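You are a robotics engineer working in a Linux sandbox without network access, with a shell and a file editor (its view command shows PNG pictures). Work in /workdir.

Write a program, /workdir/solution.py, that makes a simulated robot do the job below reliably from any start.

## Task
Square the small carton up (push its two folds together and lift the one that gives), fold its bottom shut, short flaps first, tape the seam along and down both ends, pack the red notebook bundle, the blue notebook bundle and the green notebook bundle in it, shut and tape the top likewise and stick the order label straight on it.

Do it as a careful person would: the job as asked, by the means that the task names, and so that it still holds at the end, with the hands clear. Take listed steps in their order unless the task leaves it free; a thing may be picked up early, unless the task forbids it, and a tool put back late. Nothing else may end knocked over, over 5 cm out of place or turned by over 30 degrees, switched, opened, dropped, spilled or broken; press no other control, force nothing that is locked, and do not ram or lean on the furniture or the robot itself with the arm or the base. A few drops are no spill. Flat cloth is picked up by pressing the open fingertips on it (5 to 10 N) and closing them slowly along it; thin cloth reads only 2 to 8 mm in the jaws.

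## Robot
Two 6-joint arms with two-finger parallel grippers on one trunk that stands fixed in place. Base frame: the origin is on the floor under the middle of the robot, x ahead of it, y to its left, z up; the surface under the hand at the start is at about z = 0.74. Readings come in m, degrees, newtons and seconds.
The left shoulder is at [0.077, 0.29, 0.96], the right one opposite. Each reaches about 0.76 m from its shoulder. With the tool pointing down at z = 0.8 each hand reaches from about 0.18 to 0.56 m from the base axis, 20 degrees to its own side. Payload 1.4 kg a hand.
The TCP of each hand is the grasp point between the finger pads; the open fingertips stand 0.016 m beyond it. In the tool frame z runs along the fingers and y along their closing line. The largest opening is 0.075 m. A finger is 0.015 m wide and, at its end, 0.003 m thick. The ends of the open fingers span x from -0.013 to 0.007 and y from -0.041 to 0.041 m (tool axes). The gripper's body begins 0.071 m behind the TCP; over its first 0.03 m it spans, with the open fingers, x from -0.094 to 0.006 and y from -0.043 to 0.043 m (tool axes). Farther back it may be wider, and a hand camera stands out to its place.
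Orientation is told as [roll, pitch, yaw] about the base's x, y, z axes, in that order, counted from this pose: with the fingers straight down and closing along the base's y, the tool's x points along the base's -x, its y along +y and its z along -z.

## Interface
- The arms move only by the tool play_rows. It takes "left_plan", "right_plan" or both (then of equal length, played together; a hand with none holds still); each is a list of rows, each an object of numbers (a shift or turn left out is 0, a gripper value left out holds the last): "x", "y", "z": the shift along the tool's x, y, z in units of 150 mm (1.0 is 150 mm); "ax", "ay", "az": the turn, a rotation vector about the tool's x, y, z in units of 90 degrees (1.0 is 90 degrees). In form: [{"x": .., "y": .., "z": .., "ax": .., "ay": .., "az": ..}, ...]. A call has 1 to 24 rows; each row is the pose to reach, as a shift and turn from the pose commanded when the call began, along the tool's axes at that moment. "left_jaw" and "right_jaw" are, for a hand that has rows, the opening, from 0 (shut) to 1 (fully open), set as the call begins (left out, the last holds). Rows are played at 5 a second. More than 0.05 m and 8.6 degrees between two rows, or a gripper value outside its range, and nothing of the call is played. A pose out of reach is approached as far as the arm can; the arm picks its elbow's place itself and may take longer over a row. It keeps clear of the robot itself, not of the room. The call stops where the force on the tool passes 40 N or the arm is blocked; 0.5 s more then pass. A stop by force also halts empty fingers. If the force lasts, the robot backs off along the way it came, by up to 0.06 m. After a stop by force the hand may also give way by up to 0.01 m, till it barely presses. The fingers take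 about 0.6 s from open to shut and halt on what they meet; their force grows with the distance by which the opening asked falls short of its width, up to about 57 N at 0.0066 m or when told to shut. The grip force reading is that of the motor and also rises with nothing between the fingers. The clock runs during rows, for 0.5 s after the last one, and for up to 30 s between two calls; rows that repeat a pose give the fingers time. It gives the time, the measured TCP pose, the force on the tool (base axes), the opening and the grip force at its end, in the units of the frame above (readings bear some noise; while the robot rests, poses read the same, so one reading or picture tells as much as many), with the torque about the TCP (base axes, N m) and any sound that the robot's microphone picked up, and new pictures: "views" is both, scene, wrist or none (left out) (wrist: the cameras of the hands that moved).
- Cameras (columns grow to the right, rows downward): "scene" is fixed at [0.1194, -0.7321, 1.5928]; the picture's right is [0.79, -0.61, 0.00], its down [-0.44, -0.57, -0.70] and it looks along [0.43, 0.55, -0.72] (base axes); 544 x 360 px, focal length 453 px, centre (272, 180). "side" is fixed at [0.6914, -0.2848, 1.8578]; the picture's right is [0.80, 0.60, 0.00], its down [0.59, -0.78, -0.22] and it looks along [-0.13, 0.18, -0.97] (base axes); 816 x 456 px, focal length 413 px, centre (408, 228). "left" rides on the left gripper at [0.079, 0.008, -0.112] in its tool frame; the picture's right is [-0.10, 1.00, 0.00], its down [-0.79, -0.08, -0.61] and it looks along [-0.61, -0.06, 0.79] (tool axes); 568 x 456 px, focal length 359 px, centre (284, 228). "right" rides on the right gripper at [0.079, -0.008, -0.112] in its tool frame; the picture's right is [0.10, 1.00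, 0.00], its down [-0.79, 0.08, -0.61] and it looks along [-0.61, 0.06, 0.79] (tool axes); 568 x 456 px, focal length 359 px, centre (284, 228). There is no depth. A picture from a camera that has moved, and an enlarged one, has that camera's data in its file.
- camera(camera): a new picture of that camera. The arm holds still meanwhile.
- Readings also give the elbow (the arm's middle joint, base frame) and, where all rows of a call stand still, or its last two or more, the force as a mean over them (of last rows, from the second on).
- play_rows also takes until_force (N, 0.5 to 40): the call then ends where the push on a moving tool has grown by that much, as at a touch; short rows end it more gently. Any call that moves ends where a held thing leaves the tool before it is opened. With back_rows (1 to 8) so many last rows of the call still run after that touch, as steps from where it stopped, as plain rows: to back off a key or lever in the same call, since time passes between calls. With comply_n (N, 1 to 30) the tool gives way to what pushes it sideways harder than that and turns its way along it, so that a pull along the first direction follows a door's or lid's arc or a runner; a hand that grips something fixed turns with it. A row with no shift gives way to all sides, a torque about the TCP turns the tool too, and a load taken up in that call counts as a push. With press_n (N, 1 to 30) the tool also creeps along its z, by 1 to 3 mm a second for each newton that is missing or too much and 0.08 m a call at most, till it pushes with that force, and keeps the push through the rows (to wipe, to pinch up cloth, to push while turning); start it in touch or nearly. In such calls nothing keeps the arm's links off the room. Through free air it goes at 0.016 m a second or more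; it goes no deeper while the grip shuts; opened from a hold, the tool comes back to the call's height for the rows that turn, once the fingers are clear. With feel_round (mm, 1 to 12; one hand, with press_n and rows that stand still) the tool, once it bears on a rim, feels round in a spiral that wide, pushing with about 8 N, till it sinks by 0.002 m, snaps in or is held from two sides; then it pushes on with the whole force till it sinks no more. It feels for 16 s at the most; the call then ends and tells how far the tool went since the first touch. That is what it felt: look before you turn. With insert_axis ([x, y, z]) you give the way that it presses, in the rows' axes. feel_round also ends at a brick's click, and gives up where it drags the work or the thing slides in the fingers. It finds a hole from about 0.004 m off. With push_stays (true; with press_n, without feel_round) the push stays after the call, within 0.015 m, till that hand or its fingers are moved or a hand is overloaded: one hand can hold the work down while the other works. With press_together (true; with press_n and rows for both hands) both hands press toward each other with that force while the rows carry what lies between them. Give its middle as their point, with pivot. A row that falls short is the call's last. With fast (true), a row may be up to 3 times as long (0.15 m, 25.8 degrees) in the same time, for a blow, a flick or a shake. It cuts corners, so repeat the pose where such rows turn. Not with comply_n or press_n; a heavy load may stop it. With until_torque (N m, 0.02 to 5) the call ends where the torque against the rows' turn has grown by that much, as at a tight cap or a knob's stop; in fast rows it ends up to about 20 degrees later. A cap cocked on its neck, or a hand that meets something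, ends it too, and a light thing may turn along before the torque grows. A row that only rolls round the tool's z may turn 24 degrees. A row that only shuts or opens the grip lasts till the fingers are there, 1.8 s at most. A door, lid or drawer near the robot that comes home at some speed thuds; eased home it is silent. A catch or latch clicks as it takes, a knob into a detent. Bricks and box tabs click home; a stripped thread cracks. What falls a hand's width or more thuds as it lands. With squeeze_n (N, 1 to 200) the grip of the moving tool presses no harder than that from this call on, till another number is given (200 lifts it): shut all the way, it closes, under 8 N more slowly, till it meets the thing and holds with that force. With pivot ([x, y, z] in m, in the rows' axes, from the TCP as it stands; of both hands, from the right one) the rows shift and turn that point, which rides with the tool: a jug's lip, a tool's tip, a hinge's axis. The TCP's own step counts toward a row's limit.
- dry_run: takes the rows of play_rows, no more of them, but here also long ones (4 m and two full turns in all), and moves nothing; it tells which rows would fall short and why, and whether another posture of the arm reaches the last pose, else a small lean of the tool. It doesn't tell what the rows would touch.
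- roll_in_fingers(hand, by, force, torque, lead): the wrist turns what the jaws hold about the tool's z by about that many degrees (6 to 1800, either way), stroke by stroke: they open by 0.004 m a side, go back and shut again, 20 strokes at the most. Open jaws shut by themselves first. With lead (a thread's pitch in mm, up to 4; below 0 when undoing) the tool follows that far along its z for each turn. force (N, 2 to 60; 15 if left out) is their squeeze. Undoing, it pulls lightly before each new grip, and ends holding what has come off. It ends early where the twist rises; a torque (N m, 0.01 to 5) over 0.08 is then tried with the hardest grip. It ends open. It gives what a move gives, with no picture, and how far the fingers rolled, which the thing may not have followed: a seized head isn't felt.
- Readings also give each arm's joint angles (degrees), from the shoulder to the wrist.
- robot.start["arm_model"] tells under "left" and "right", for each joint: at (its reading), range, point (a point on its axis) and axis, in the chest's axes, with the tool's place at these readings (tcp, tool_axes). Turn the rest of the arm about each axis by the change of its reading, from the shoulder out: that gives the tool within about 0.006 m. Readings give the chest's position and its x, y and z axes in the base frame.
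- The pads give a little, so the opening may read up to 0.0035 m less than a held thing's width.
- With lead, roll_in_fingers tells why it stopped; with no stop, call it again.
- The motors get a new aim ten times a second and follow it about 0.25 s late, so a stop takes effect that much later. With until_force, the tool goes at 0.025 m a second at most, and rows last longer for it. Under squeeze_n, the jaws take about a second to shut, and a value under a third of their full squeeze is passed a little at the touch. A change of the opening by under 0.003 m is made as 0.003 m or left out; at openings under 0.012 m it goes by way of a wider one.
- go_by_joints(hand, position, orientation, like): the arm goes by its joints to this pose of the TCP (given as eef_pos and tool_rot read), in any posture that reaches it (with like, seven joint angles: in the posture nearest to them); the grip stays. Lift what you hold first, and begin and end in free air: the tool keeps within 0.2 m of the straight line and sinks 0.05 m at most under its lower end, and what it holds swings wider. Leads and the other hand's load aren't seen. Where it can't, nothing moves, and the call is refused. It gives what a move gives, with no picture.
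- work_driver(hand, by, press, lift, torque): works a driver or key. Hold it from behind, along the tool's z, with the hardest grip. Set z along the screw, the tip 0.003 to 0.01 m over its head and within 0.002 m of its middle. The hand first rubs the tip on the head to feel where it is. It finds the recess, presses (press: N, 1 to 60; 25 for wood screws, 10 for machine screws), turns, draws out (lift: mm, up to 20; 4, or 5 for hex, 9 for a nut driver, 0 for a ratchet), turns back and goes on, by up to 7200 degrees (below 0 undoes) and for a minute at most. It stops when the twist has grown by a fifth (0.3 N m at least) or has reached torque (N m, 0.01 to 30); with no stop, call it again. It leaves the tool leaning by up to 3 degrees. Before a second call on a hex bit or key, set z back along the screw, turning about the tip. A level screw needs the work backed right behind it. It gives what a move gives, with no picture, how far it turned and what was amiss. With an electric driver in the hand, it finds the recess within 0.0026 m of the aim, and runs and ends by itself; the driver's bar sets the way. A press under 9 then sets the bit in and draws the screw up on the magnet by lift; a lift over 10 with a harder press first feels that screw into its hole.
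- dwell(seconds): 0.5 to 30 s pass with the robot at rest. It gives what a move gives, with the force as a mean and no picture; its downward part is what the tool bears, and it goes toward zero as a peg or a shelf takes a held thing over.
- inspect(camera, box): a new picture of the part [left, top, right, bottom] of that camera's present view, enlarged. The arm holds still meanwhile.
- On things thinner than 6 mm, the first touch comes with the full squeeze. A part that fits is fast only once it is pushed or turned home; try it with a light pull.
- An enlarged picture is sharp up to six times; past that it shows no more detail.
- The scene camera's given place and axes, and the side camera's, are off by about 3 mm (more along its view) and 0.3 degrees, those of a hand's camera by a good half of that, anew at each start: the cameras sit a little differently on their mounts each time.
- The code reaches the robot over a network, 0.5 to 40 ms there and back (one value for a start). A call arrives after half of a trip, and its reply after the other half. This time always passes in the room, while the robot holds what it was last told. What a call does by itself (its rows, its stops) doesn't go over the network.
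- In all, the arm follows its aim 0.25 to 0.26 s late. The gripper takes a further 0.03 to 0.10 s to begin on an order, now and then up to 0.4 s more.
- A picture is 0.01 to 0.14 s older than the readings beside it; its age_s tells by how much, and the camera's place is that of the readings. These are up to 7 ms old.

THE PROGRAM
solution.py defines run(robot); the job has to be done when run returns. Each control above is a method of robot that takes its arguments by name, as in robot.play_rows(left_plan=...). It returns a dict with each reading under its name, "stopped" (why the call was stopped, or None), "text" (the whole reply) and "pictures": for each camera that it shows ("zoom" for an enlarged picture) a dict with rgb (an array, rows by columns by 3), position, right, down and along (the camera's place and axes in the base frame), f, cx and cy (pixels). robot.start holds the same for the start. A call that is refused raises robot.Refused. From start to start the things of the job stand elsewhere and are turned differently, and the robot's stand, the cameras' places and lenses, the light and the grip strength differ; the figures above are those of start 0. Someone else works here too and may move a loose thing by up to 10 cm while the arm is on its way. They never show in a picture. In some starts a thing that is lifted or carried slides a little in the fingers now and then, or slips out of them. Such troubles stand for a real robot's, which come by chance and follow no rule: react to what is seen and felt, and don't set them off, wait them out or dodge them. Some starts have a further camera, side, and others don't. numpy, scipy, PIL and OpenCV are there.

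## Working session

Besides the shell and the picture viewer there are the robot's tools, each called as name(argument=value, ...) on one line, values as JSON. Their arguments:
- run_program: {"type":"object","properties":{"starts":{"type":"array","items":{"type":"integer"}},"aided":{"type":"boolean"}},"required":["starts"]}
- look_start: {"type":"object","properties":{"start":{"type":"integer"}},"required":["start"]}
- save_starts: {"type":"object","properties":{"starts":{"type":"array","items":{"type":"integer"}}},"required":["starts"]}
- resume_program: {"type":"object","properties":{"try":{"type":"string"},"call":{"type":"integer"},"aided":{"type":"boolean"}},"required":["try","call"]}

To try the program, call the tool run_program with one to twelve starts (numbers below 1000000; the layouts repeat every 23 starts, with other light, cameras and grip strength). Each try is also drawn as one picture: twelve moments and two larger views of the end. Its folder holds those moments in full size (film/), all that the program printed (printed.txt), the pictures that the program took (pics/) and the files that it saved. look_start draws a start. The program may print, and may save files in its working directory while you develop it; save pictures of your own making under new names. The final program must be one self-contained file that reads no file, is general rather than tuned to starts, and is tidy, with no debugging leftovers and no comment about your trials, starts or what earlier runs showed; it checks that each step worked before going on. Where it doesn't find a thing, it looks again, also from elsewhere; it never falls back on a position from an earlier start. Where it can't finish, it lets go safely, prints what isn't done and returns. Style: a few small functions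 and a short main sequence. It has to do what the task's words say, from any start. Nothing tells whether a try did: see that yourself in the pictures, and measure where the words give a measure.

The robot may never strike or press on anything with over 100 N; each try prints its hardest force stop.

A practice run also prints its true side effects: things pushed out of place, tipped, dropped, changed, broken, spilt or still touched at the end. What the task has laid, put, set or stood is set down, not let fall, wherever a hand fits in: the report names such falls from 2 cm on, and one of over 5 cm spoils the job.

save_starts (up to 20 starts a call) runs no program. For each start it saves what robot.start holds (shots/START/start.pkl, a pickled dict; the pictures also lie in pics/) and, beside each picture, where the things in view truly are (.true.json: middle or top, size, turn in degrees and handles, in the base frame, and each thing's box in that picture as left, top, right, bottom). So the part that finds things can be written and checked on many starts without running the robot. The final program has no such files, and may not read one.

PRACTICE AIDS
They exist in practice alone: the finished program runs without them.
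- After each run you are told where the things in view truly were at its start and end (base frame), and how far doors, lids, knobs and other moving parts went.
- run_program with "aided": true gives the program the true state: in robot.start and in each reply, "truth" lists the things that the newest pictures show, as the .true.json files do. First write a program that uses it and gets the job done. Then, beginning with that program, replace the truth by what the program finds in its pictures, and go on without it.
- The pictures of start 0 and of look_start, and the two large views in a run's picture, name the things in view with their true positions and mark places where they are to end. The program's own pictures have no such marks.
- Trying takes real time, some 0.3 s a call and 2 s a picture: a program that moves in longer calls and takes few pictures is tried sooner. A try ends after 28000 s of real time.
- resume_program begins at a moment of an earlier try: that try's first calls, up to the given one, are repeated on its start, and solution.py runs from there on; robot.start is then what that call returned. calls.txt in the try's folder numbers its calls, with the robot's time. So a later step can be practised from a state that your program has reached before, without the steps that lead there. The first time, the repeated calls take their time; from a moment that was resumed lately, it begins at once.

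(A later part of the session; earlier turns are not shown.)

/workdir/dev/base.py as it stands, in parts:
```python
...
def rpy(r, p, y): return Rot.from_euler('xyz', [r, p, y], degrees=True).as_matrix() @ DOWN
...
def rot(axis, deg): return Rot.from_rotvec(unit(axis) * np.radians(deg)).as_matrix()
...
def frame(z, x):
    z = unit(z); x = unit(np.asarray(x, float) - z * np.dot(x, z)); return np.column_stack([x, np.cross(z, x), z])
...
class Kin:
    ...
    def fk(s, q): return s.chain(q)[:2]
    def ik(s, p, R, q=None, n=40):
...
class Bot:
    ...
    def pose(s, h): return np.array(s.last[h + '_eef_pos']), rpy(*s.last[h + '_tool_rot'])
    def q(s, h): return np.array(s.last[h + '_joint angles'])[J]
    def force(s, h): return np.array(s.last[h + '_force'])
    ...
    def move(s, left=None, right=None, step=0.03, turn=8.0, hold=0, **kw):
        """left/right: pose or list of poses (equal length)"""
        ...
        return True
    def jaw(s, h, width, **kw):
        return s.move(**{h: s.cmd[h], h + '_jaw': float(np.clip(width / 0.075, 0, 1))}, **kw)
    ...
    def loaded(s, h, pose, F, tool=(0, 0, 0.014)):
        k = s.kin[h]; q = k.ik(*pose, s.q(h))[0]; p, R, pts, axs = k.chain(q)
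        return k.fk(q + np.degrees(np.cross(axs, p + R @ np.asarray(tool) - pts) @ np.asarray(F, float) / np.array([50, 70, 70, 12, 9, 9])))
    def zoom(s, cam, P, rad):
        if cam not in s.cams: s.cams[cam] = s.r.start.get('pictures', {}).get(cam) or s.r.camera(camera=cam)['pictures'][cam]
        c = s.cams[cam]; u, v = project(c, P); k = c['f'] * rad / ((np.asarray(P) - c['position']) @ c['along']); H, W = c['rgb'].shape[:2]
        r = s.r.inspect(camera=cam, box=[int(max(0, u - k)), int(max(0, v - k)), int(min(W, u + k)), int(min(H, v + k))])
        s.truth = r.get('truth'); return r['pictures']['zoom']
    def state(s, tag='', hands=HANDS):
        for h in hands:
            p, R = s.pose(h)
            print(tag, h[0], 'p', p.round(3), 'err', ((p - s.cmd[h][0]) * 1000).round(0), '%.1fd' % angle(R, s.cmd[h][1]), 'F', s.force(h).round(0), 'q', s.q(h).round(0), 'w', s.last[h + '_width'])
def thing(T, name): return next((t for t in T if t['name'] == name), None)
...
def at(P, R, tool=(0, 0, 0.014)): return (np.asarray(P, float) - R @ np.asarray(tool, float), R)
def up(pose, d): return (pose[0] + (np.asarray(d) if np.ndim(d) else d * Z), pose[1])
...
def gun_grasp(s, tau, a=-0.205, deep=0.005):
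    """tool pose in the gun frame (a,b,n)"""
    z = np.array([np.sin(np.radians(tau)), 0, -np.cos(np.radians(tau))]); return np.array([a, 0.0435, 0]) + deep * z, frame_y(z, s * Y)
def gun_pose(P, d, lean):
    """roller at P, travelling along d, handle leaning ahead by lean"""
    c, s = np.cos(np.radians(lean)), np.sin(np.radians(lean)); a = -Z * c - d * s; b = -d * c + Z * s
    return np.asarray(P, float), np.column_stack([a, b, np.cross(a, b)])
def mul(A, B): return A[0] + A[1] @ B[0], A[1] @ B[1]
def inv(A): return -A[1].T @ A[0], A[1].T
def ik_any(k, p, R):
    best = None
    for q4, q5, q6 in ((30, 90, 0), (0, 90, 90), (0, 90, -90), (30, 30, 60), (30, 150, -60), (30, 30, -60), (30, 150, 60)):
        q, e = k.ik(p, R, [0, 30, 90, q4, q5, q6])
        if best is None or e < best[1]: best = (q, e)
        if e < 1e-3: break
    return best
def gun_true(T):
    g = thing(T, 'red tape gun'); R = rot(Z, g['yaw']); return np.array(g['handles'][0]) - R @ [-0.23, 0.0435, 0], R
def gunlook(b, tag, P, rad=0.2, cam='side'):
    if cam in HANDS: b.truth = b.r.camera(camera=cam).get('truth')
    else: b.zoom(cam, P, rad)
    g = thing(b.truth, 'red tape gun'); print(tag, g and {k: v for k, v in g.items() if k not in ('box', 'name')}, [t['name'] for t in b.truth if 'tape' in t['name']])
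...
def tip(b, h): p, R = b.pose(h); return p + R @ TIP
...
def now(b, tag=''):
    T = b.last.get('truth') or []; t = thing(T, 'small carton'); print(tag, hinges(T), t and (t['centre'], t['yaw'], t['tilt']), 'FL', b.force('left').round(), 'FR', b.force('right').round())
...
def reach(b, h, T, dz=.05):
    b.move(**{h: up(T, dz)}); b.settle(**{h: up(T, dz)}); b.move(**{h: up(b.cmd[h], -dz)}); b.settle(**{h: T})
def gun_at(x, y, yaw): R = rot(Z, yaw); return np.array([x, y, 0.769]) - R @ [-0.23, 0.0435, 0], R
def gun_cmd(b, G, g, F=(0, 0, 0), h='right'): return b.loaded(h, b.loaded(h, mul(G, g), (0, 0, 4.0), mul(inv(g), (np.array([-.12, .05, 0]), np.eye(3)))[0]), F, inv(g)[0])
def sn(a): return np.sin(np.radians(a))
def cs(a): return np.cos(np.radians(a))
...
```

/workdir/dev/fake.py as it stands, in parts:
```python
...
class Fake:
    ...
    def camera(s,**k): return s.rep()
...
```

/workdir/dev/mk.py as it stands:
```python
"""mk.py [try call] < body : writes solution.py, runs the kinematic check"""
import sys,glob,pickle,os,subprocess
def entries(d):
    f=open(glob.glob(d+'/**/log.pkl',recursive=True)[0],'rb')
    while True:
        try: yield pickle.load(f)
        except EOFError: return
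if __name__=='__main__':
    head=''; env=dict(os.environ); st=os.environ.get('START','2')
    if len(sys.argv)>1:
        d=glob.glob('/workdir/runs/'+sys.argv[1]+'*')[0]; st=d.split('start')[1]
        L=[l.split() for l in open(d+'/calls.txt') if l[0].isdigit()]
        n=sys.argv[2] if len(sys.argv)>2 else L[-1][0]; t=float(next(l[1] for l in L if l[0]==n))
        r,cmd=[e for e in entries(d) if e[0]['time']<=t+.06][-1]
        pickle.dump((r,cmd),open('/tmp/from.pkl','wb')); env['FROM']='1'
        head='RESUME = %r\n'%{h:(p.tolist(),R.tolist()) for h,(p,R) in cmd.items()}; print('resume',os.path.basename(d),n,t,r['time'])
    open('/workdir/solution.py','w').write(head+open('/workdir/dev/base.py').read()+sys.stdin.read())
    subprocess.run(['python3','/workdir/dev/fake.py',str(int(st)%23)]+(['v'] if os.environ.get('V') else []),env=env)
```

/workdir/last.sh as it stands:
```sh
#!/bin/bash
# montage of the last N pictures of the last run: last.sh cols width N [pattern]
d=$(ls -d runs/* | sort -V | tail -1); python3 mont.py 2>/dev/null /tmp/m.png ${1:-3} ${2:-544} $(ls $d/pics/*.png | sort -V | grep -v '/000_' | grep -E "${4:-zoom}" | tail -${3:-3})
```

View /tmp/m.png

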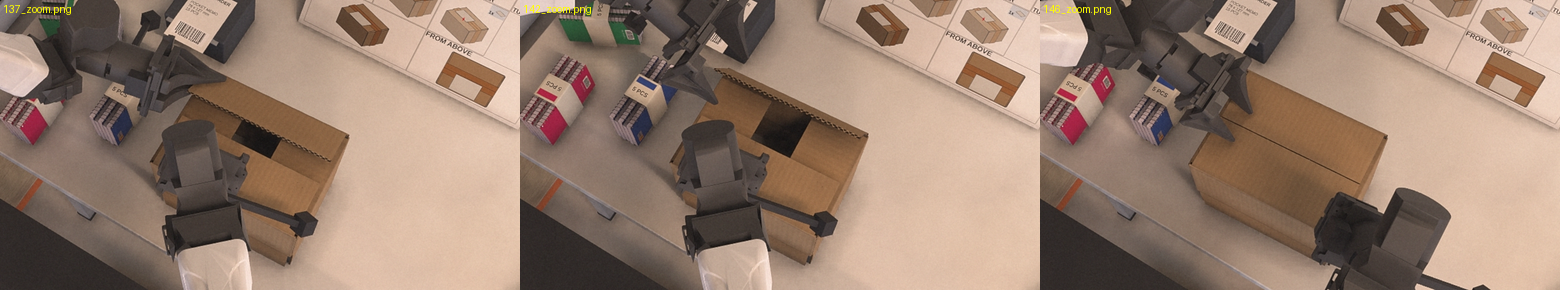

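```bash
cd /workdir && cp /tmp/e.py dev/long2.py
cat /tmp/gunhead.py; for r in 019 020 021; do sed -n '/^def run/,$p' runs/${r}_start2/solution.py; done
```

```text
def run(robot):
    b = Bot(robot); h = 'right'
    g = gun_grasp(-1, 20, a=-0.19, deep=0.003); tip = inv(g)[0]
    def W(y, z, lean, F=(0, 0, 0)): return b.loaded(h, b.loaded(h, mul(gun_pose((0.44, y, z), Y, lean), g), (0, 0, 4.0), mul(inv(g), (np.array([-.12, .05, 0]), np.eye(3)))[0]), F, tip)
    def rep(tag, pic=True):
        G = mul(b.pose(h), inv(g)); print(tag, 'roller', G[0].round(3), 'n', G[1][:, 2].round(2), 'lean %.0f' % np.degrees(np.arcsin(G[1][2, 1])), 'F', b.force(h), b.last['right_width'])
        if pic: b.zoom('scene', G[0] - .03 * Y, 0.1); print([t for t in b.truth if 'tape' in t['name'] and 'gun' not in t['name']])
def run(robot):
    b = Bot(robot); h = 'right'
    R = rot(Z, 10); G = (np.array([0.38, -0.599, 0.769]) - R @ [-0.23, 0.0435, 0], R); g = gun_grasp(1, 20, a=-0.2, deep=0.003)
    T = mul(G, g)
    b.move(right=up(T, 0.2), left=(np.array([.28, .25, 1.0]), rpy(0, 0, 0)))
    gunlook(b, 'start', None, cam=h)
    b.move(right=up(T, 0.05))
    b.settle(right=up(T, .05)); b.move(right=up(b.cmd[h], -.05)); b.settle(right=T); b.state('at', [h])
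    b.jaw(h, 0, hold=3, views='wrist'); b.state('shut', [h])
    b.move(right=up(T, 0.06), hold=3, views='wrist'); b.state('lift', [h]); print(b.last['right_wrist_torque'])
    gunlook(b, 'lifted', (0.47, -0.57, 0.77), cam='scene')
    R2 = rot(Z, 42); G2 = (np.array([0.36, -0.63, 0.769]) - R2 @ [-0.23, 0.0435, 0], R2); T2 = mul(G2, g)
    b.move(right=[up(T2, .06), T2]); b.state('down', [h])
    b.jaw(h, .075, hold=2); b.move(right=up(T2, .16))
    gunlook(b, 'turned', None, cam=h)
    G = gun_true(b.truth) if hasattr(robot, 'roll_in_fingers') and thing(b.truth, 'red tape gun') else G2
    g = gun_grasp(-1, 20, a=-0.19, deep=0.003); T = mul(G, g)
    b.jump(h, *up(T, .15), like=ik_any(b.kin[h], *up(T, .15))[0])
    b.move(right=up(T, .05)); b.settle(right=up(T, .05)); b.move(right=up(b.cmd[h], -.05)); b.settle(right=T); b.state('at', [h])
    b.jaw(h, 0, hold=3, views='wrist'); b.state('shut', [h])
    b.move(right=up(T, 0.15), hold=3, views='wrist'); b.state('lift', [h])
    W = mul(gun_pose((0.45, -0.35, 0.83), Y, 30), g)
    b.jump(h, *W, like=ik_any(b.kin[h], *W)[0]); b.settle(right=W); b.move(right=b.cmd[h], views='both'); b.state('ready', [h])
    gunlook(b, 'ready', (0.45, -0.3, 0.85), cam='side')
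def run(robot):
    b = Bot(robot); h = 'right'
    g = gun_grasp(-1, 20, a=-0.19, deep=0.003); tip = inv(g)[0]
    def W(y, z, lean, F=(0, 0, 0)): return b.loaded(h, b.loaded(h, mul(gun_pose((0.45, y, z), Y, lean), g), (0, 0, 4.5), mul(inv(g), (np.array([-.12, .05, 0]), np.eye(3)))[0]), F, tip)
    def rep(tag, pic=True):
        G = mul(b.pose(h), inv(g)); print(tag, 'roller', G[0].round(3), 'n', G[1][:, 2].round(2), 'lean %.0f' % np.degrees(np.arcsin(G[1][2, 1])), 'F', b.force(h), b.last['right_width'])
        if pic: gunlook(b, tag, G[0] - .03 * Y, 0.1, cam='scene')
    b.move(right=up(b.cmd[h], (0.0, 0.05, 0.03)))
    b.move(right=W(-.39, .87, 30)); b.move(right=W(-.39, .80, 30), views='both'); rep('ready')
    b.move(right=W(-.39, .765, 30), step=.01); rep('touch', 0)
    b.move(right=W(-.39, .765, 30, (0, 0, -8)), step=.005); rep('press')
    b.move(right=[W(y, .765, 30, (0, 0, -8)) for y in np.linspace(-.38, -.33, 6)]); rep('roll')
    b.move(right=[W(y, .765, 30, (0, 0, -8)) for y in np.linspace(-.32, -.28, 5)]); rep('roll2')
    b.move(right=W(-.28, .77, 30), step=.005); rep('light', 0)
    b.move(right=W(-.22, .79, 30), step=.005); rep('air')
    b.move(right=W(-.25, .79, 30), step=.005); rep('back')
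def run(robot):
    b = Bot(robot); h = 'right'
    g = gun_grasp(-1, 20, a=-0.19, deep=0.003); tip = inv(g)[0]
    def W(y, z, lean, F=(0, 0, 0)): return b.loaded(h, b.loaded(h, mul(gun_pose((0.44, y, z), Y, lean), g), (0, 0, 4.0), mul(inv(g), (np.array([-.12, .05, 0]), np.eye(3)))[0]), F, tip)
    def rep(tag, pic=True):
        G = mul(b.pose(h), inv(g)); print(tag, 'roller', G[0].round(3), 'n', G[1][:, 2].round(2), 'lean %.0f' % np.degrees(np.arcsin(G[1][2, 1])), 'F', b.force(h), b.last['right_width'])
        if pic: b.zoom('scene', G[0] - .03 * Y, 0.1); print([t for t in b.truth if 'tape' in t['name'] and 'gun' not in t['name']])
    b.cmd[h] = (b.cmd[h][0] + [.007, .001, .027], rot(Z, 42) @ g[1])
    b.move(right=up(b.cmd[h], (0.0, 0.05, 0.01)))
    b.move(right=W(-.39, .88, 30)); b.move(right=W(-.39, .80, 30)); rep('ready', 0)
    b.move(right=W(-.39, .765, 30), step=.01); rep('touch', 0)
    b.move(right=W(-.39, .765, 30, (0, 0, -8)), step=.005); rep('press')
    b.move(right=[W(y, .765, 30, (0, 0, -8)) for y in np.linspace(-.38, -.33, 6)]); rep('roll')
    b.move(right=[W(y, .765, 30, (0, 0, -8)) for y in np.linspace(-.32, -.28, 5)]); rep('roll2')
    b.move(right=W(-.28, .77, 30), step=.005); rep('light')
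    b.move(right=W(-.22, .79, 30), step=.005); rep('air')
    b.move(right=W(-.25, .79, 30), step=.005); rep('back')
```

```bash
cd /workdir && ls runs/019_start2/pics/*.png runs/021_start2/pics/*.png runs/003_start9/pics/*.png runs/004_start9/pics/*.png runs/005_start2/pics/*.png | tr '\n' ' '; cat mont.py
```

```text
runs/003_start9/pics/000_left.png runs/003_start9/pics/000_right.png runs/003_start9/pics/000_scene.png runs/003_start9/pics/000_side.png runs/003_start9/pics/001_zoom.png runs/003_start9/pics/002_zoom.png runs/003_start9/pics/003_zoom.png runs/003_start9/pics/004_zoom.png runs/003_start9/pics/005_zoom.png runs/003_start9/pics/006_zoom.png runs/003_start9/pics/007_zoom.png runs/004_start9/pics/000_left.png runs/004_start9/pics/000_right.png runs/004_start9/pics/000_scene.png runs/004_start9/pics/000_side.png runs/004_start9/pics/005_right.png runs/004_start9/pics/007_right.png runs/004_start9/pics/008_right.png runs/004_start9/pics/012_zoom.png runs/004_start9/pics/013_zoom.png runs/004_start9/pics/014_zoom.png runs/005_start2/pics/000_left.png runs/005_start2/pics/000_right.png runs/005_start2/pics/000_scene.png runs/005_start2/pics/000_side.png runs/005_start2/pics/005_zoom.png runs/005_start2/pics/008_zoom.png runs/005_start2/pics/012_zoom.png runs/005_start2/pics/014_zoom.png runs/005_start2/pics/020_zoom.png runs/005_start2/pics/022_zoom.png runs/005_start2/pics/025_right.png runs/019_start2/pics/000_left.png runs/019_start2/pics/000_right.png runs/019_start2/pics/000_scene.png runs/019_start2/pics/000_side.png runs/019_start2/pics/002_right.png runs/019_start2/pics/010_right.png runs/019_start2/pics/012_right.png runs/019_start2/pics/013_zoom.png runs/019_start2/pics/018_right.png runs/019_start2/pics/026_right.png runs/019_start2/pics/027_right.png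 runs/021_start2/pics/029_right.png runs/021_start2/pics/037_scene.png runs/021_start2/pics/038_zoom.png runs/021_start2/pics/040_zoom.png runs/021_start2/pics/042_zoom.png runs/021_start2/pics/045_zoom.png runs/021_start2/pics/047_zoom.png runs/021_start2/pics/049_zoom.png import sys
from PIL import Image, ImageDraw
# usage: mont.py out cols width files...
out,cols,w=sys.argv[1],int(sys.argv[2]),int(sys.argv[3]); fs=sys.argv[4:]
ims=[Image.open(f).convert('RGB') for f in fs]
ims=[i.resize((w,int(i.height*w/i.width)),Image.LANCZOS) for i in ims]
rows=[ims[i:i+cols] for i in range(0,len(ims),cols)]
H=sum(max(i.height for i in r) for r in rows)
m=Image.new('RGB',(w*cols,H)); y=0;k=0
for r in rows:
    for j,i in enumerate(r):
        ImageDraw.Draw(i).text((3,3),fs[k].split('/')[-1],fill=(255,255,0)); k+=1
        m.paste(i,(j*w,y))
    y+=max(i.height for i in r)
m.save(out)
```

```bash
cd /workdir && cat > /tmp/e.py <<'E'
def run(robot):
    b = Bot(robot); h = 'right'; g = gun_grasp(-1, 20, a=-0.19, deep=0.003); G = gun_at(.29, -.68, 25); T = mul(G, g)
    b.move(right=[(np.array([.33, -.45, 1.0]), rpy(0, 0, -20)), up(mul(G, gun_grasp(1, 20, -.2)), .2)], right_jaw=1); gunlook(b, 'gun', None, cam=h)
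    if type(robot).__name__ != 'Fake' and thing(b.truth, 'red tape gun'): G = gun_true(b.truth); T = mul(G, g)
    b.joints(h, ik_any(b.kin[h], *up(T, .15))[0]); reach(b, h, T); b.jaw(h, 0, hold=3); b.state('shut', [h])
    b.move(right=gun_cmd(b, up(G, .2), g))
    c = np.array([.385, -.111, .934]); u = rot(Z, 3) @ Y
    b.move(right=gun_cmd(b, gun_pose(c - .17 * u - .05 * Z, u, 0), g), views='both'); b.state('ready', [h]); b.zoom('scene', c - .15 * u, .15); b.zoom('side', c - .15 * u, .15)
E
python3 - <<'E'
s=open('/workdir/dev/base.py').read()
s=s.replace('''    def jaw(s, h,''','''    def joints(s, h, q, **kw):
        q0 = s.kin[h].ik(*s.cmd[h], s.q(h))[0]; n = int(np.abs(q - q0).max() / 6) + 1
        return s.move(**{h: [s.kin[h].fk(q0 + (q - q0) * i / n) for i in range(1, n + 1)]}, **kw)
    def jaw(s, h,''')
open('/workdir/dev/base.py','w').write(s)
E
cat /tmp/e.py | python3 dev/mk.py 039; python3 mont.py /tmp/m.png 2 568 runs/019_start2/pics/002_right.png runs/019_start2/pics/027_right.png
```

```text
fake ok
resume 039_start2 116 191.7 191.7
```

View /tmp/m.png

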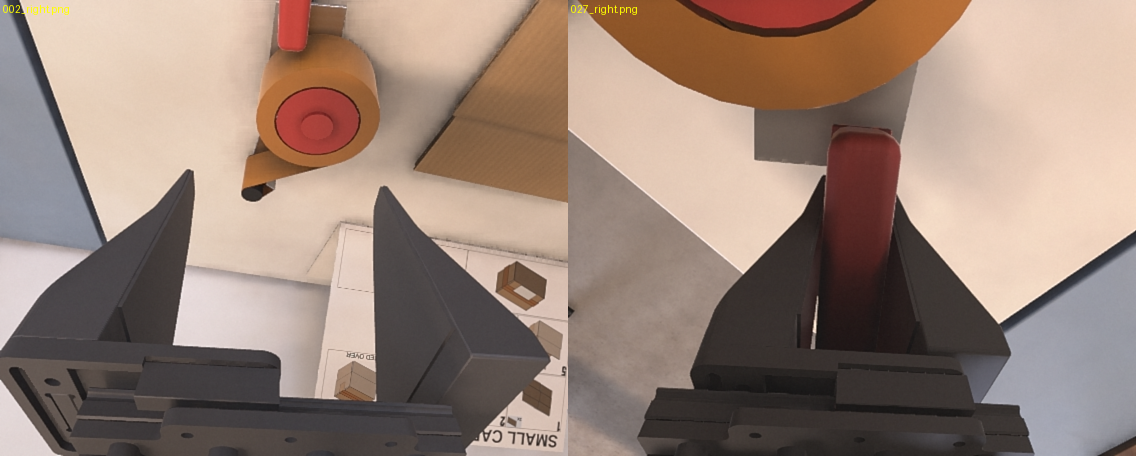

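resume_program(try="039_start2", call=116, aided=true)

```text
start 2: the program ran to its end; ended at 217 s after 15 calls; force stops 0; side effects: order carton back bottom is still touched; order carton front bottom is still touched; tape gun is still touched; picture: runs/040_start2/film.png
truly, at the start (base frame, m): small carton middle [0.435, -0.145, 0.742], turned -90.0 degrees; notebook bundle middle [0.307, 0.012, 0.786], turned 97.0 degrees; small carton inside top [0.385, -0.145, 0.823], turned -90.0 degrees; notebook bundle middle [0.405, 0.132, 0.786], turned -90.0 degrees; notebook bundle middle [0.492, 0.283, 0.786], turned 27.0 degrees; order label middle [0.59, 0.1, 0.815], turned -90.0 degrees; small carton left bottom flap middle [0.343, -0.115, 0.748], turned to 0.0 degrees (shut 90.0, open 0.0); small carton front bottom flap middle [0.339, -0.145, 0.742], turned to 0.0 degrees (shut 90.0, open 0.0); small carton left wall middle [0.435, -0.115, 0.748], turned to 2.0 degrees (shut 90.0, open 0.0); small carton back bottom flap middle [0.339, -0.305, 0.751], turned to 0.0 degrees (shut 90.0, open 0.0); small carton left top flap middle [0.527, -0.115, 0.748], turned to 0.0 degrees (shut 90.0, open 0.0); small carton right bottom flap middle [0.343, -0.335, 0.745], turned to -0.0 degrees (shut 90.0, open 0.0); small carton back wall middle [0.435, -0.305, 0.751], turned to 178.0 degrees (shut 90.0, open 0.0); small carton front top flap middle [0.531, -0.145, 0.742], turned to 0.0 degrees (shut 90.0, open 0.0); label feeder middle [0.616, 0.1, 0.777], turned -90.0 degrees; small carton right wall middle [0.435, -0.335, 0.745], turned to 2.0 degrees (shut 90.0, open 0.0)
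truly, at the end (base frame, m): small carton middle [0.303, -0.115, 0.876], turned -87.0 degrees; notebook bundle middle [0.333, 0.257, 0.786], turned 92.0 degrees; small carton inside top [0.385, -0.111, 0.926], turned -87.0 degrees; notebook bundle middle [0.405, 0.132, 0.786], turned -90.0 degrees; notebook bundle middle [0.492, 0.283, 0.786], turned 27.0 degrees; order label middle [0.59, 0.1, 0.815], turned -90.0 degrees; small carton left bottom flap middle [0.381, -0.04, 0.928], turned to 90.0 degrees (shut 90.0, open 0.0); small carton left wall middle [0.379, 0.001, 0.876], turned to 89.7 degrees (shut 90.0, open 0.0); red tape gun middle [0.381, -0.34, 1.021], turned 111.0 degrees; small carton front bottom flap middle [0.344, -0.113, 0.932], turned to 90.3 degrees (shut 90.0, open 0.0); small carton back bottom flap middle [0.426, -0.109, 0.932], turned to 90.3 degrees (shut 90.0, open 0.0); small carton back wall middle [0.466, -0.107, 0.876], turned to 90.3 degrees (shut 90.0, open 0.0); small carton right bottom flap middle [0.388, -0.182, 0.928], turned to 90.0 degrees (shut 90.0, open 0.0); small carton front top flap middle [0.305, -0.114, 0.78], turned to 2.6 degrees (shut 90.0, open 0.0); small carton back top flap middle [0.467, -0.107, 0.78], turned to -0.7 degrees (shut 90.0, open 0.0); small carton right wall middle [0.39, -0.223, 0.876], turned to 89.7 degrees (shut 90.0, open 0.0)
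truly, parts that move: small carton left bottom flap turns from 90 (shut) to 0 (open) degrees: 0 at the start, 0 to 90 on the way, 90 at the end; small carton front bottom flap turns from 90 (shut) to 0 (open) degrees: 0 at the start, -1.3 to 90.3 on the way, 90.3 at the end; small carton left wall turns from 90 (shut) to 0 (open) degrees: 2 at the start, 2 to 89.7 on the way, 89.7 at the end; small carton back bottom flap turns from 90 (shut) to 0 (open) degrees: 0 at the start, 0 to 90.3 on the way, 90.3 at the end; small carton left top flap turns from 90 (shut) to 0 (open) degrees: 0 at the start, 0 to 0 on the way, 0 at the end; small carton right bottom flap turns from 90 (shut) to 0 (open) degrees: -0 at the start, -0 to 90 on the way, 90 at the end; small carton back wall turns from 90 (shut) to 0 (open) degrees: 178 at the start, 90.3 to 178 on the way, 90.3 at the end; small carton front top flap turns from 90 (shut) to 0 (open) degrees: 0 at the start, 0 to 2.6 on the way, 2.6 at the end
gun {'centre': [0.366, -0.627, 0.769], 'size': [0.307, 0.125, 0.058], 'yaw': 24.0, 'tilt': 0, 'foot_top_z': [0.74, 0.798], 'handles': [[0.288, -0.68, 0.769]]} ['red tape gun']
shut r p [ 0.326 -0.664  0.766] err [-0. -3.  7.] 1.4d F [-1.  3.  1.] q [-66.  53.  85.  43.  70.  90.] w 0.0217
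ready r p [ 0.398 -0.323  1.073] err [ -8.   2. -33.] 7.5d F [ 2. -2. -2.] q [ -9. -32. 132.  11.  79.  -4.] w 0.0217
```

```bash
cd /workdir && ./last.sh 3 520 3 'zoom|scene'
```

```text
(no output)
```

View /tmp/m.png

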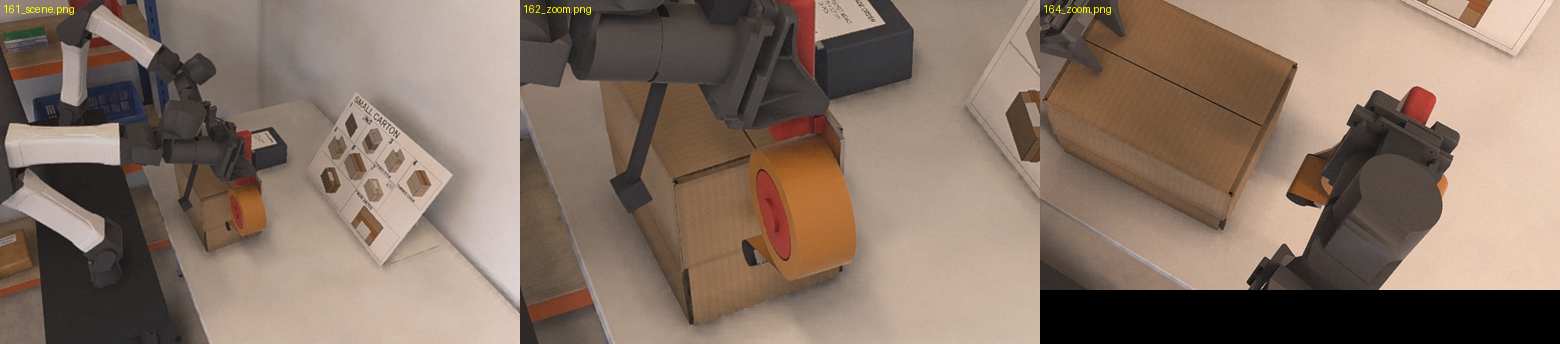

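```bash
cd /workdir && cat > /tmp/h2.py <<'E'
def run(robot):
    b = Bot(robot); h = 'right'; g = gun_grasp(-1, 20, a=-0.19, deep=0.003)
    c = np.array([.385, -.111, .934]); u = rot(Z, 3) @ Y; off = np.array([.017, 0, 0]); L0 = b.cmd['left']
    def W(s, z, lean, H=0, D=0): return gun_cmd(b, gun_pose(c + off + s * u + z * Z, u, lean), g, H * u - D * Z)
    def rep(tag, pic=True, cam='scene'):
        G = mul(b.pose(h), inv(g)); print(tag, 'roller', (G[0] - c - off).round(3), 'lean %.0f' % np.degrees(np.arctan2(G[1][2, 1], -G[1][2, 0]))); now(b)
        if pic: b.zoom(cam, G[0] - off, 0.1); print([t for t in b.truth if 'tape' in t['name'] and 'gun' not in t['name']])
E
cat > /tmp/e.py <<'E'
    b.move(right=W(-.14, -.05, 0)); rep('ready', cam='side')
    b.move(right=[W(-.125, -.05, 0), W(-.125, -.05, 0, 3)], step=.006, turn=3); rep('press')
    b.move(right=[W(-.125, z, 0, 3) for z in (-.04, -.03, -.02, -.01)]); rep('up')
    b.move(right=[W(-.125, 0, 0, 3), W(-.121, .009, 3, 2, 2), W(-.112, .0125, 6, 0, 3), W(-.1, .0125, 10, 0, 4), W(-.08, .0125, 15, 0, 4), W(-.06, .0125, 20, 1, 4)], step=.006, turn=3); rep('over'); b.zoom('side', c, .16)
E
cat /tmp/h2.py /tmp/e.py | python3 dev/mk.py 040
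```

```text
fake ok
resume 040_start2 131 216.5 216.4
```

resume_program(try="040_start2", call=131, aided=true)

```text
start 2: the program ran to its end; ended at 228 s after 12 calls; force stops 0; side effects: order carton back bottom is still touched; order carton front bottom is still touched; tape gun is still touched; picture: runs/041_start2/film.png
truly, at the start (base frame, m): small carton middle [0.435, -0.145, 0.742], turned -90.0 degrees; notebook bundle middle [0.307, 0.012, 0.786], turned 97.0 degrees; small carton inside top [0.385, -0.145, 0.823], turned -90.0 degrees; notebook bundle middle [0.405, 0.132, 0.786], turned -90.0 degrees; notebook bundle middle [0.492, 0.283, 0.786], turned 27.0 degrees; order label middle [0.59, 0.1, 0.815], turned -90.0 degrees; small carton left bottom flap middle [0.343, -0.115, 0.748], turned to 0.0 degrees (shut 90.0, open 0.0); small carton front bottom flap middle [0.339, -0.145, 0.742], turned to 0.0 degrees (shut 90.0, open 0.0); small carton left wall middle [0.435, -0.115, 0.748], turned to 2.0 degrees (shut 90.0, open 0.0); small carton back bottom flap middle [0.339, -0.305, 0.751], turned to 0.0 degrees (shut 90.0, open 0.0); small carton left top flap middle [0.527, -0.115, 0.748], turned to 0.0 degrees (shut 90.0, open 0.0); small carton right bottom flap middle [0.343, -0.335, 0.745], turned to -0.0 degrees (shut 90.0, open 0.0); small carton back wall middle [0.435, -0.305, 0.751], turned to 178.0 degrees (shut 90.0, open 0.0); small carton front top flap middle [0.531, -0.145, 0.742], turned to 0.0 degrees (shut 90.0, open 0.0); label feeder middle [0.616, 0.1, 0.777], turned -90.0 degrees; small carton right wall middle [0.435, -0.335, 0.745], turned to 2.0 degrees (shut 90.0, open 0.0)
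truly, at the end (base frame, m): small carton middle [0.303, -0.109, 0.88], turned -88.0 degrees; notebook bundle middle [0.333, 0.257, 0.786], turned 92.0 degrees; small carton inside top [0.385, -0.104, 0.929], turned -88.0 degrees; notebook bundle middle [0.405, 0.132, 0.786], turned -90.0 degrees; notebook bundle middle [0.492, 0.283, 0.786], turned 27.0 degrees; order label middle [0.59, 0.1, 0.815], turned -90.0 degrees; small carton left bottom flap middle [0.382, -0.034, 0.929], turned to 90.0 degrees (shut 90.0, open 0.0); small carton left wall middle [0.38, 0.005, 0.876], turned to 89.7 degrees (shut 90.0, open 0.0); red tape gun middle [0.373, -0.21, 1.076], turned -101.0 degrees; small carton front bottom flap middle [0.344, -0.106, 0.935], turned to 90.3 degrees (shut 90.0, open 0.0); small carton back bottom flap middle [0.426, -0.103, 0.935], turned to 90.3 degrees (shut 90.0, open 0.0); small carton back wall middle [0.467, -0.103, 0.88], turned to 90.3 degrees (shut 90.0, open 0.0); small carton right bottom flap middle [0.388, -0.176, 0.934], turned to 90.0 degrees (shut 90.0, open 0.0); small carton front top flap middle [0.305, -0.112, 0.783], turned to 2.0 degrees (shut 90.0, open 0.0); small carton right wall middle [0.39, -0.218, 0.883], turned to 89.7 degrees (shut 90.0, open 0.0); small carton right top flap middle [0.39, -0.221, 0.791], turned to -0.0 degrees (shut 90.0, open 0.0)
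truly, parts that move: small carton left bottom flap turns from 90 (shut) to 0 (open) degrees: 0 at the start, 0 to 90 on the way, 90 at the end; small carton front bottom flap turns from 90 (shut) to 0 (open) degrees: 0 at the start, 0 to 90.3 on the way, 90.3 at the end; small carton left wall turns from 90 (shut) to 0 (open) degrees: 2 at the start, 2 to 89.7 on the way, 89.7 at the end; small carton back bottom flap turns from 90 (shut) to 0 (open) degrees: 0 at the start, 0 to 90.3 on the way, 90.3 at the end; small carton left top flap turns from 90 (shut) to 0 (open) degrees: 0 at the start, 0 to 0.4 on the way, 0.4 at the end; small carton right bottom flap turns from 90 (shut) to 0 (open) degrees: -0 at the start, -0 to 90 on the way, 90 at the end; small carton back wall turns from 90 (shut) to 0 (open) degrees: 178 at the start, 90.3 to 178 on the way, 90.3 at the end; small carton front top flap turns from 90 (shut) to 0 (open) degrees: 0 at the start, 0 to 2.6 on the way, 2 at the end
ready roller [-0.003 -0.139 -0.056] lean -0
 kbf=90 ktf=0 kw=90 fbf=90 ftf=2 lbf=90 ltf=0 lw=89 rbf=90 ([0.303, -0.115, 0.876], -87.0, 90) FL [-1. -1. 14.] FR [-3. -2. -6.]
[]
press roller [-0.004 -0.116 -0.055] lean -1
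 kbf=90 kw=90 fbf=90 ftf=2 lbf=90 ltf=0 lw=89 rbf=90 rw=89 ([0.303, -0.114, 0.876], -87.0, 90) FL [-0. -0. 15.] FR [-2. -5. -6.]
[]
up roller [-0.    -0.116 -0.014] lean -1
 kbf=90 ktf=0 kw=90 fbf=90 ftf=2 lbf=90 ltf=0 lw=89 rbf=90 ([0.303, -0.114, 0.876], -87.0, 90) FL [-2.  0. 16.] FR [-3. -5. -9.]
[]
over roller [-0.03  -0.111 -0.011] lean 29
 kbf=90 kw=90 fbf=90 ftf=2 lbf=90 ltf=0 lw=89 rbf=90 rw=89 ([0.303, -0.109, 0.88], -88.0, 90) FL [-0. -0. 16.] FR [-2. -8. -6.]
[]
```

```bash
cd /workdir && ./last.sh 3 520 5
```

```text
(no output)
```

View /tmp/m.png

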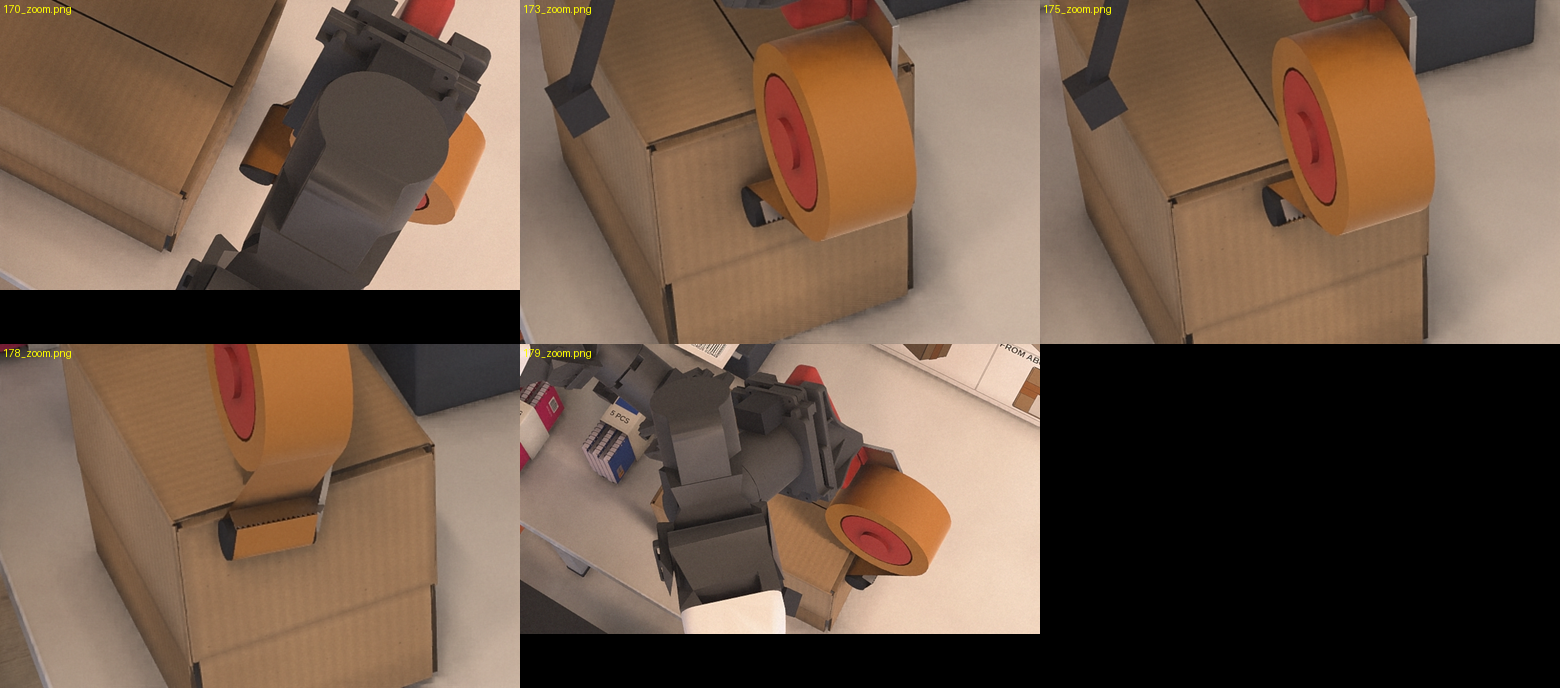

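```bash
cd /workdir && cat > /tmp/h2.py <<'E'
def gun_fit(t, G):
    from scipy.optimize import least_squares
    def mk(x): return G[0] + x[:3], Rot.from_rotvec(x[3:]).as_matrix() @ G[1]
    def res(x):
        p, R = mk(x); a = R[:, 0]
        return np.r_[(p + R @ [-.137, .06, 0] - t['centre']) * 1e3, (p + R @ [-.23, .0435, 0] - t['handles'][0]) * 1e3, np.degrees(np.arccos(R[2, 2])) - t['tilt'], 57 * (a[1] * cs(t['yaw']) - a[0] * sn(t['yaw'])), x[3:] * 2]
    return mk(least_squares(res, np.zeros(6)).x)
def run(robot):
    b = Bot(robot); h = 'right'; g = gun_grasp(-1, 20, a=-0.19, deep=0.003)
    c = np.array([.385, -.111, .934]); u = rot(Z, 3) @ Y; off = np.array([.022, 0, 0]); L0 = b.cmd['left']; Q = rot(Z, 3)
    def W(s, z, lean, H=0, D=0): return gun_cmd(b, gun_pose(c + off + s * u + z * Z, u, lean), g, H * u - D * Z)
    def rep(tag, cam='scene'):
        G = mul(b.pose(h), inv(g)); b.truth = robot.camera(camera='scene')['truth']; t = thing(b.truth, 'red tape gun'); T = gun_fit(t, G) if t else G
        print(tag, 'read', ((G[0] - c - off) @ Q).round(3), 'true', ((T[0] - c) @ Q).round(3), 'n', (T[1][:, 2] @ Q).round(2), 'lean %.0f' % np.degrees(np.arctan2(T[1][2, 1], -T[1][2, 0])), b.force(h), thing(b.truth, 'small carton')['centre'], [t for t in b.truth if 'tape' in t['name'] and 'gun' not in t['name']])
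        if cam: b.zoom(cam, G[0] - off, 0.1)
E
cat > /tmp/e.py <<'E'
    b.move(right=W(-.14, -.05, 0)); rep('ready', 0)
    b.move(right=[W(-.12, -.05, 0), W(-.116, -.05, 0, 6)], step=.006, turn=3); rep('press', 0)
    b.move(right=[W(-.116, z, 0, 6, -2) for z in (-.04, -.03, -.02, -.01)]); rep('up')
    b.move(right=[W(-.12, 0, 0, 2, -1), W(-.12, .04, 0), W(-.09, .04, 25)], step=.01, turn=4); rep('above')
    b.move(right=[W(-.09, .015, 25), W(-.09, .015, 25, 0, 8)], step=.01, turn=4); rep('top', 0)
    b.move(right=[W(s, .015, 25, 2.5, 8) for s in (-.08, -.07, -.06, -.05, -.04, -.03)], step=.01, turn=4); rep('roll')
E
cat /tmp/h2.py /tmp/e.py | python3 dev/mk.py 040
```

```text
fake ok
resume 040_start2 131 216.5 216.4
```

resume_program(try="040_start2", call=131, aided=true)

```text
start 2: the program ran to its end; ended at 232 s after 16 calls; force stops 0; side effects: order carton back bottom is still touched; order carton front bottom is still touched; tape gun is still touched; picture: runs/042_start2/film.png
truly, at the start (base frame, m): small carton middle [0.435, -0.145, 0.742], turned -90.0 degrees; notebook bundle middle [0.307, 0.012, 0.786], turned 97.0 degrees; small carton inside top [0.385, -0.145, 0.823], turned -90.0 degrees; notebook bundle middle [0.405, 0.132, 0.786], turned -90.0 degrees; notebook bundle middle [0.492, 0.283, 0.786], turned 27.0 degrees; order label middle [0.59, 0.1, 0.815], turned -90.0 degrees; small carton left bottom flap middle [0.343, -0.115, 0.748], turned to 0.0 degrees (shut 90.0, open 0.0); small carton front bottom flap middle [0.339, -0.145, 0.742], turned to 0.0 degrees (shut 90.0, open 0.0); small carton left wall middle [0.435, -0.115, 0.748], turned to 2.0 degrees (shut 90.0, open 0.0); small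 carton back bottom flap middle [0.339, -0.305, 0.751], turned to 0.0 degrees (shut 90.0, open 0.0); small carton left top flap middle [0.527, -0.115, 0.748], turned to 0.0 degrees (shut 90.0, open 0.0); small carton right bottom flap middle [0.343, -0.335, 0.745], turned to -0.0 degrees (shut 90.0, open 0.0); small carton back wall middle [0.435, -0.305, 0.751], turned to 178.0 degrees (shut 90.0, open 0.0); small carton front top flap middle [0.531, -0.145, 0.742], turned to 0.0 degrees (shut 90.0, open 0.0); label feeder middle [0.616, 0.1, 0.777], turned -90.0 degrees; small carton right wall middle [0.435, -0.335, 0.745], turned to 2.0 degrees (shut 90.0, open 0.0)
truly, at the end (base frame, m): small carton middle [0.303, -0.059, 0.876], turned -86.0 degrees; notebook bundle middle [0.333, 0.257, 0.786], turned 92.0 degrees; small carton inside top [0.385, -0.053, 0.926], turned -86.0 degrees; notebook bundle middle [0.405, 0.132, 0.786], turned -90.0 degrees; notebook bundle middle [0.492, 0.283, 0.786], turned 27.0 degrees; order label middle [0.59, 0.1, 0.815], turned -90.0 degrees; small carton front bottom flap middle [0.344, -0.056, 0.932], turned to 90.3 degrees (shut 90.0, open 0.0); small carton left bottom flap middle [0.38, 0.018, 0.928], turned to 90.0 degrees (shut 90.0, open 0.0); small carton back bottom flap middle [0.426, -0.051, 0.932], turned to 90.3 degrees (shut 90.0, open 0.0); red tape gun middle [0.377, -0.151, 1.061], turned -99.0 degrees; small carton right bottom flap middle [0.39, -0.124, 0.928], turned to 90.0 degrees (shut 90.0, open 0.0); small carton left wall middle [0.377, 0.058, 0.876], turned to 89.7 degrees (shut 90.0, open 0.0); small carton back wall middle [0.466, -0.048, 0.876], turned to 90.3 degrees (shut 90.0, open 0.0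); small carton right wall middle [0.393, -0.165, 0.876], turned to 89.7 degrees (shut 90.0, open 0.0); small carton front top flap middle [0.304, -0.059, 0.78], turned to 0.9 degrees (shut 90.0, open 0.0); small carton back top flap middle [0.466, -0.048, 0.78], turned to -0.0 degrees (shut 90.0, open 0.0)
truly, parts that move: small carton left bottom flap turns from 90 (shut) to 0 (open) degrees: 0 at the start, 0 to 90 on the way, 90 at the end; small carton front bottom flap turns from 90 (shut) to 0 (open) degrees: 0 at the start, 0 to 90.3 on the way, 90.3 at the end; small carton left wall turns from 90 (shut) to 0 (open) degrees: 2 at the start, 2 to 89.7 on the way, 89.7 at the end; small carton back bottom flap turns from 90 (shut) to 0 (open) degrees: 0 at the start, 0 to 90.3 on the way, 90.3 at the end; small carton left top flap turns from 90 (shut) to 0 (open) degrees: 0 at the start, 0 to 0 on the way, 0 at the end; small carton right bottom flap turns from 90 (shut) to 0 (open) degrees: -0 at the start, -0 to 90 on the way, 90 at the end; small carton back wall turns from 90 (shut) to 0 (open) degrees: 178 at the start, 90.3 to 178 on the way, 90.3 at the end; small carton front top flap turns from 90 (shut) to 0 (open) degrees: 0 at the start, 0 to 2.6 on the way, 0.9 at the end
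ready read [-0.013 -0.139 -0.058] true [-0.003 -0.137 -0.055] n [-1.    0.04  0.03] lean -1 [-4.8 -2.  -8. ] [0.303, -0.115, 0.876] []
  NOTE heard rip
press read [-0.012 -0.087 -0.051] true [ 0.001 -0.092 -0.05 ] n [-1.    0.    0.02] lean -3 [-1.8 -5.1 -4.8] [0.303, -0.091, 0.876] []
  NOTE heard rip
up read [ 0.008 -0.067  0.017] true [ 0.015 -0.067  0.018] n [-0.99 -0.08 -0.07] lean -7 [-1.3 -3.6 -6.8] [0.304, -0.089, 0.876] []
above read [-0.004 -0.09   0.037] true [ 0.005 -0.087  0.04 ] n [-1.    0.04 -0.02] lean 24 [-2.5 -3.9 -7.5] [0.304, -0.089, 0.876] []
top read [-0.029 -0.092 -0.019] true [-0.019 -0.089 -0.016] n [-1.    0.02  0.09] lean 26 [-1.  -2.2 -3.9] [0.304, -0.089, 0.876] []
roll read [-0.039 -0.058 -0.024] true [-0.028 -0.06  -0.019] n [-0.99  0.02  0.12] lean 32 [ -3.7 -11.8  -8.8] [0.303, -0.059, 0.876] []
```

```bash
cd /workdir && ./last.sh 3 520 3
```

```text
(no output)
```

View /tmp/m.png

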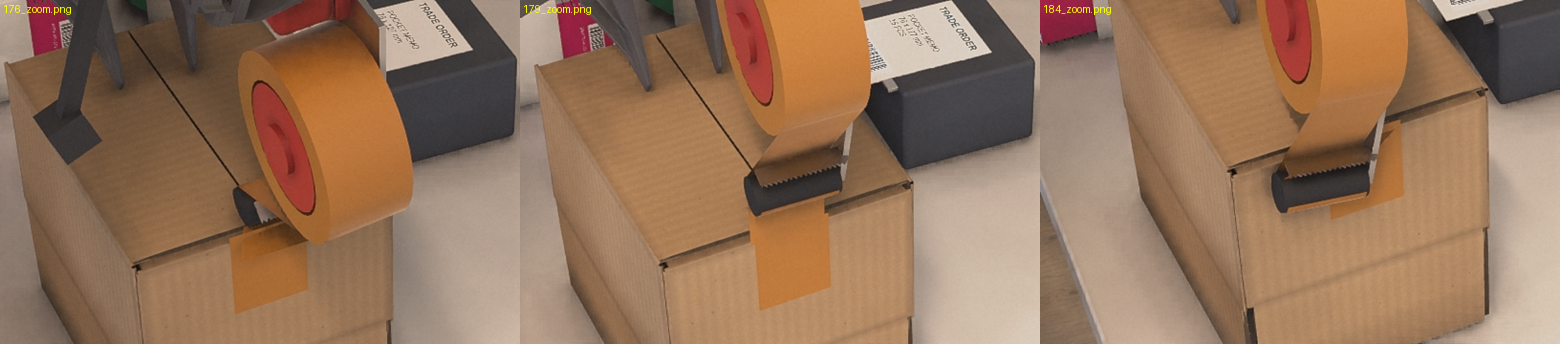

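```bash
cd /workdir
cp /tmp/h2.py dev/tapehead.py; tail -17 runs/042_start2/calls.txt | tr '\n' ';'; cat > /tmp/e.py <<'E'
    c = c + .026 * u
    def Lh(H): return b.loaded('left', up(L0, .026 * u), -H * u)
    b.move(right=[W(-.095, .03, 10), W(-.095, .015, 10), W(-.095, .015, 10, 0, 8)], left=[Lh(0)] * 3, step=.01, turn=4); rep('top', 0)
    b.move(right=[W(s, .015, 5, 4, 8) for s in (-.08, -.07, -.06, -.05, -.04, -.03)], left=[Lh(2)] * 6, step=.01, turn=4); rep('roll')
    b.move(right=[W(s, .015, -5, 4, 8) for s in (-.02, -.01, 0, .01, .02)], left=[Lh(2)] * 5, step=.01, turn=4); rep('roll2')
    R = frame(-Z * cs(75) - u * sn(75), u); p = tip(b, 'left')
    b.move(left=[at(p + .01 * Z, frame(-Z * cs(56) - u * sn(56), u)), at(c + .15 * u + .02 * Z, R)]); now(b, 'left off'); rep('off')
    b.move(left=[at(c + .14 * u - .03 * Z, R), at(c + .113 * u - .03 * Z, R)], step=.01, left_jaw=1); now(b); b.zoom('side', c, .2)
E
cat /tmp/h2.py /tmp/e.py | python3 dev/mk.py 042 141
```

```text
131 216.5 s inspect;132 217.5 s play_rows;133 217.5 s camera;134 220.7 s play_rows;135 220.7 s camera;136 222.1 s play_rows;137 222.1 s camera;138 222.2 s camera;139 222.2 s inspect;140 226.8 s play_rows;141 226.8 s camera;142 226.8 s inspect;143 229.0 s play_rows;144 229.0 s camera;145 232.3 s play_rows;146 232.4 s camera;147 232.4 s inspect;fake ok
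resume 042_start2 141 226.8 226.8
```

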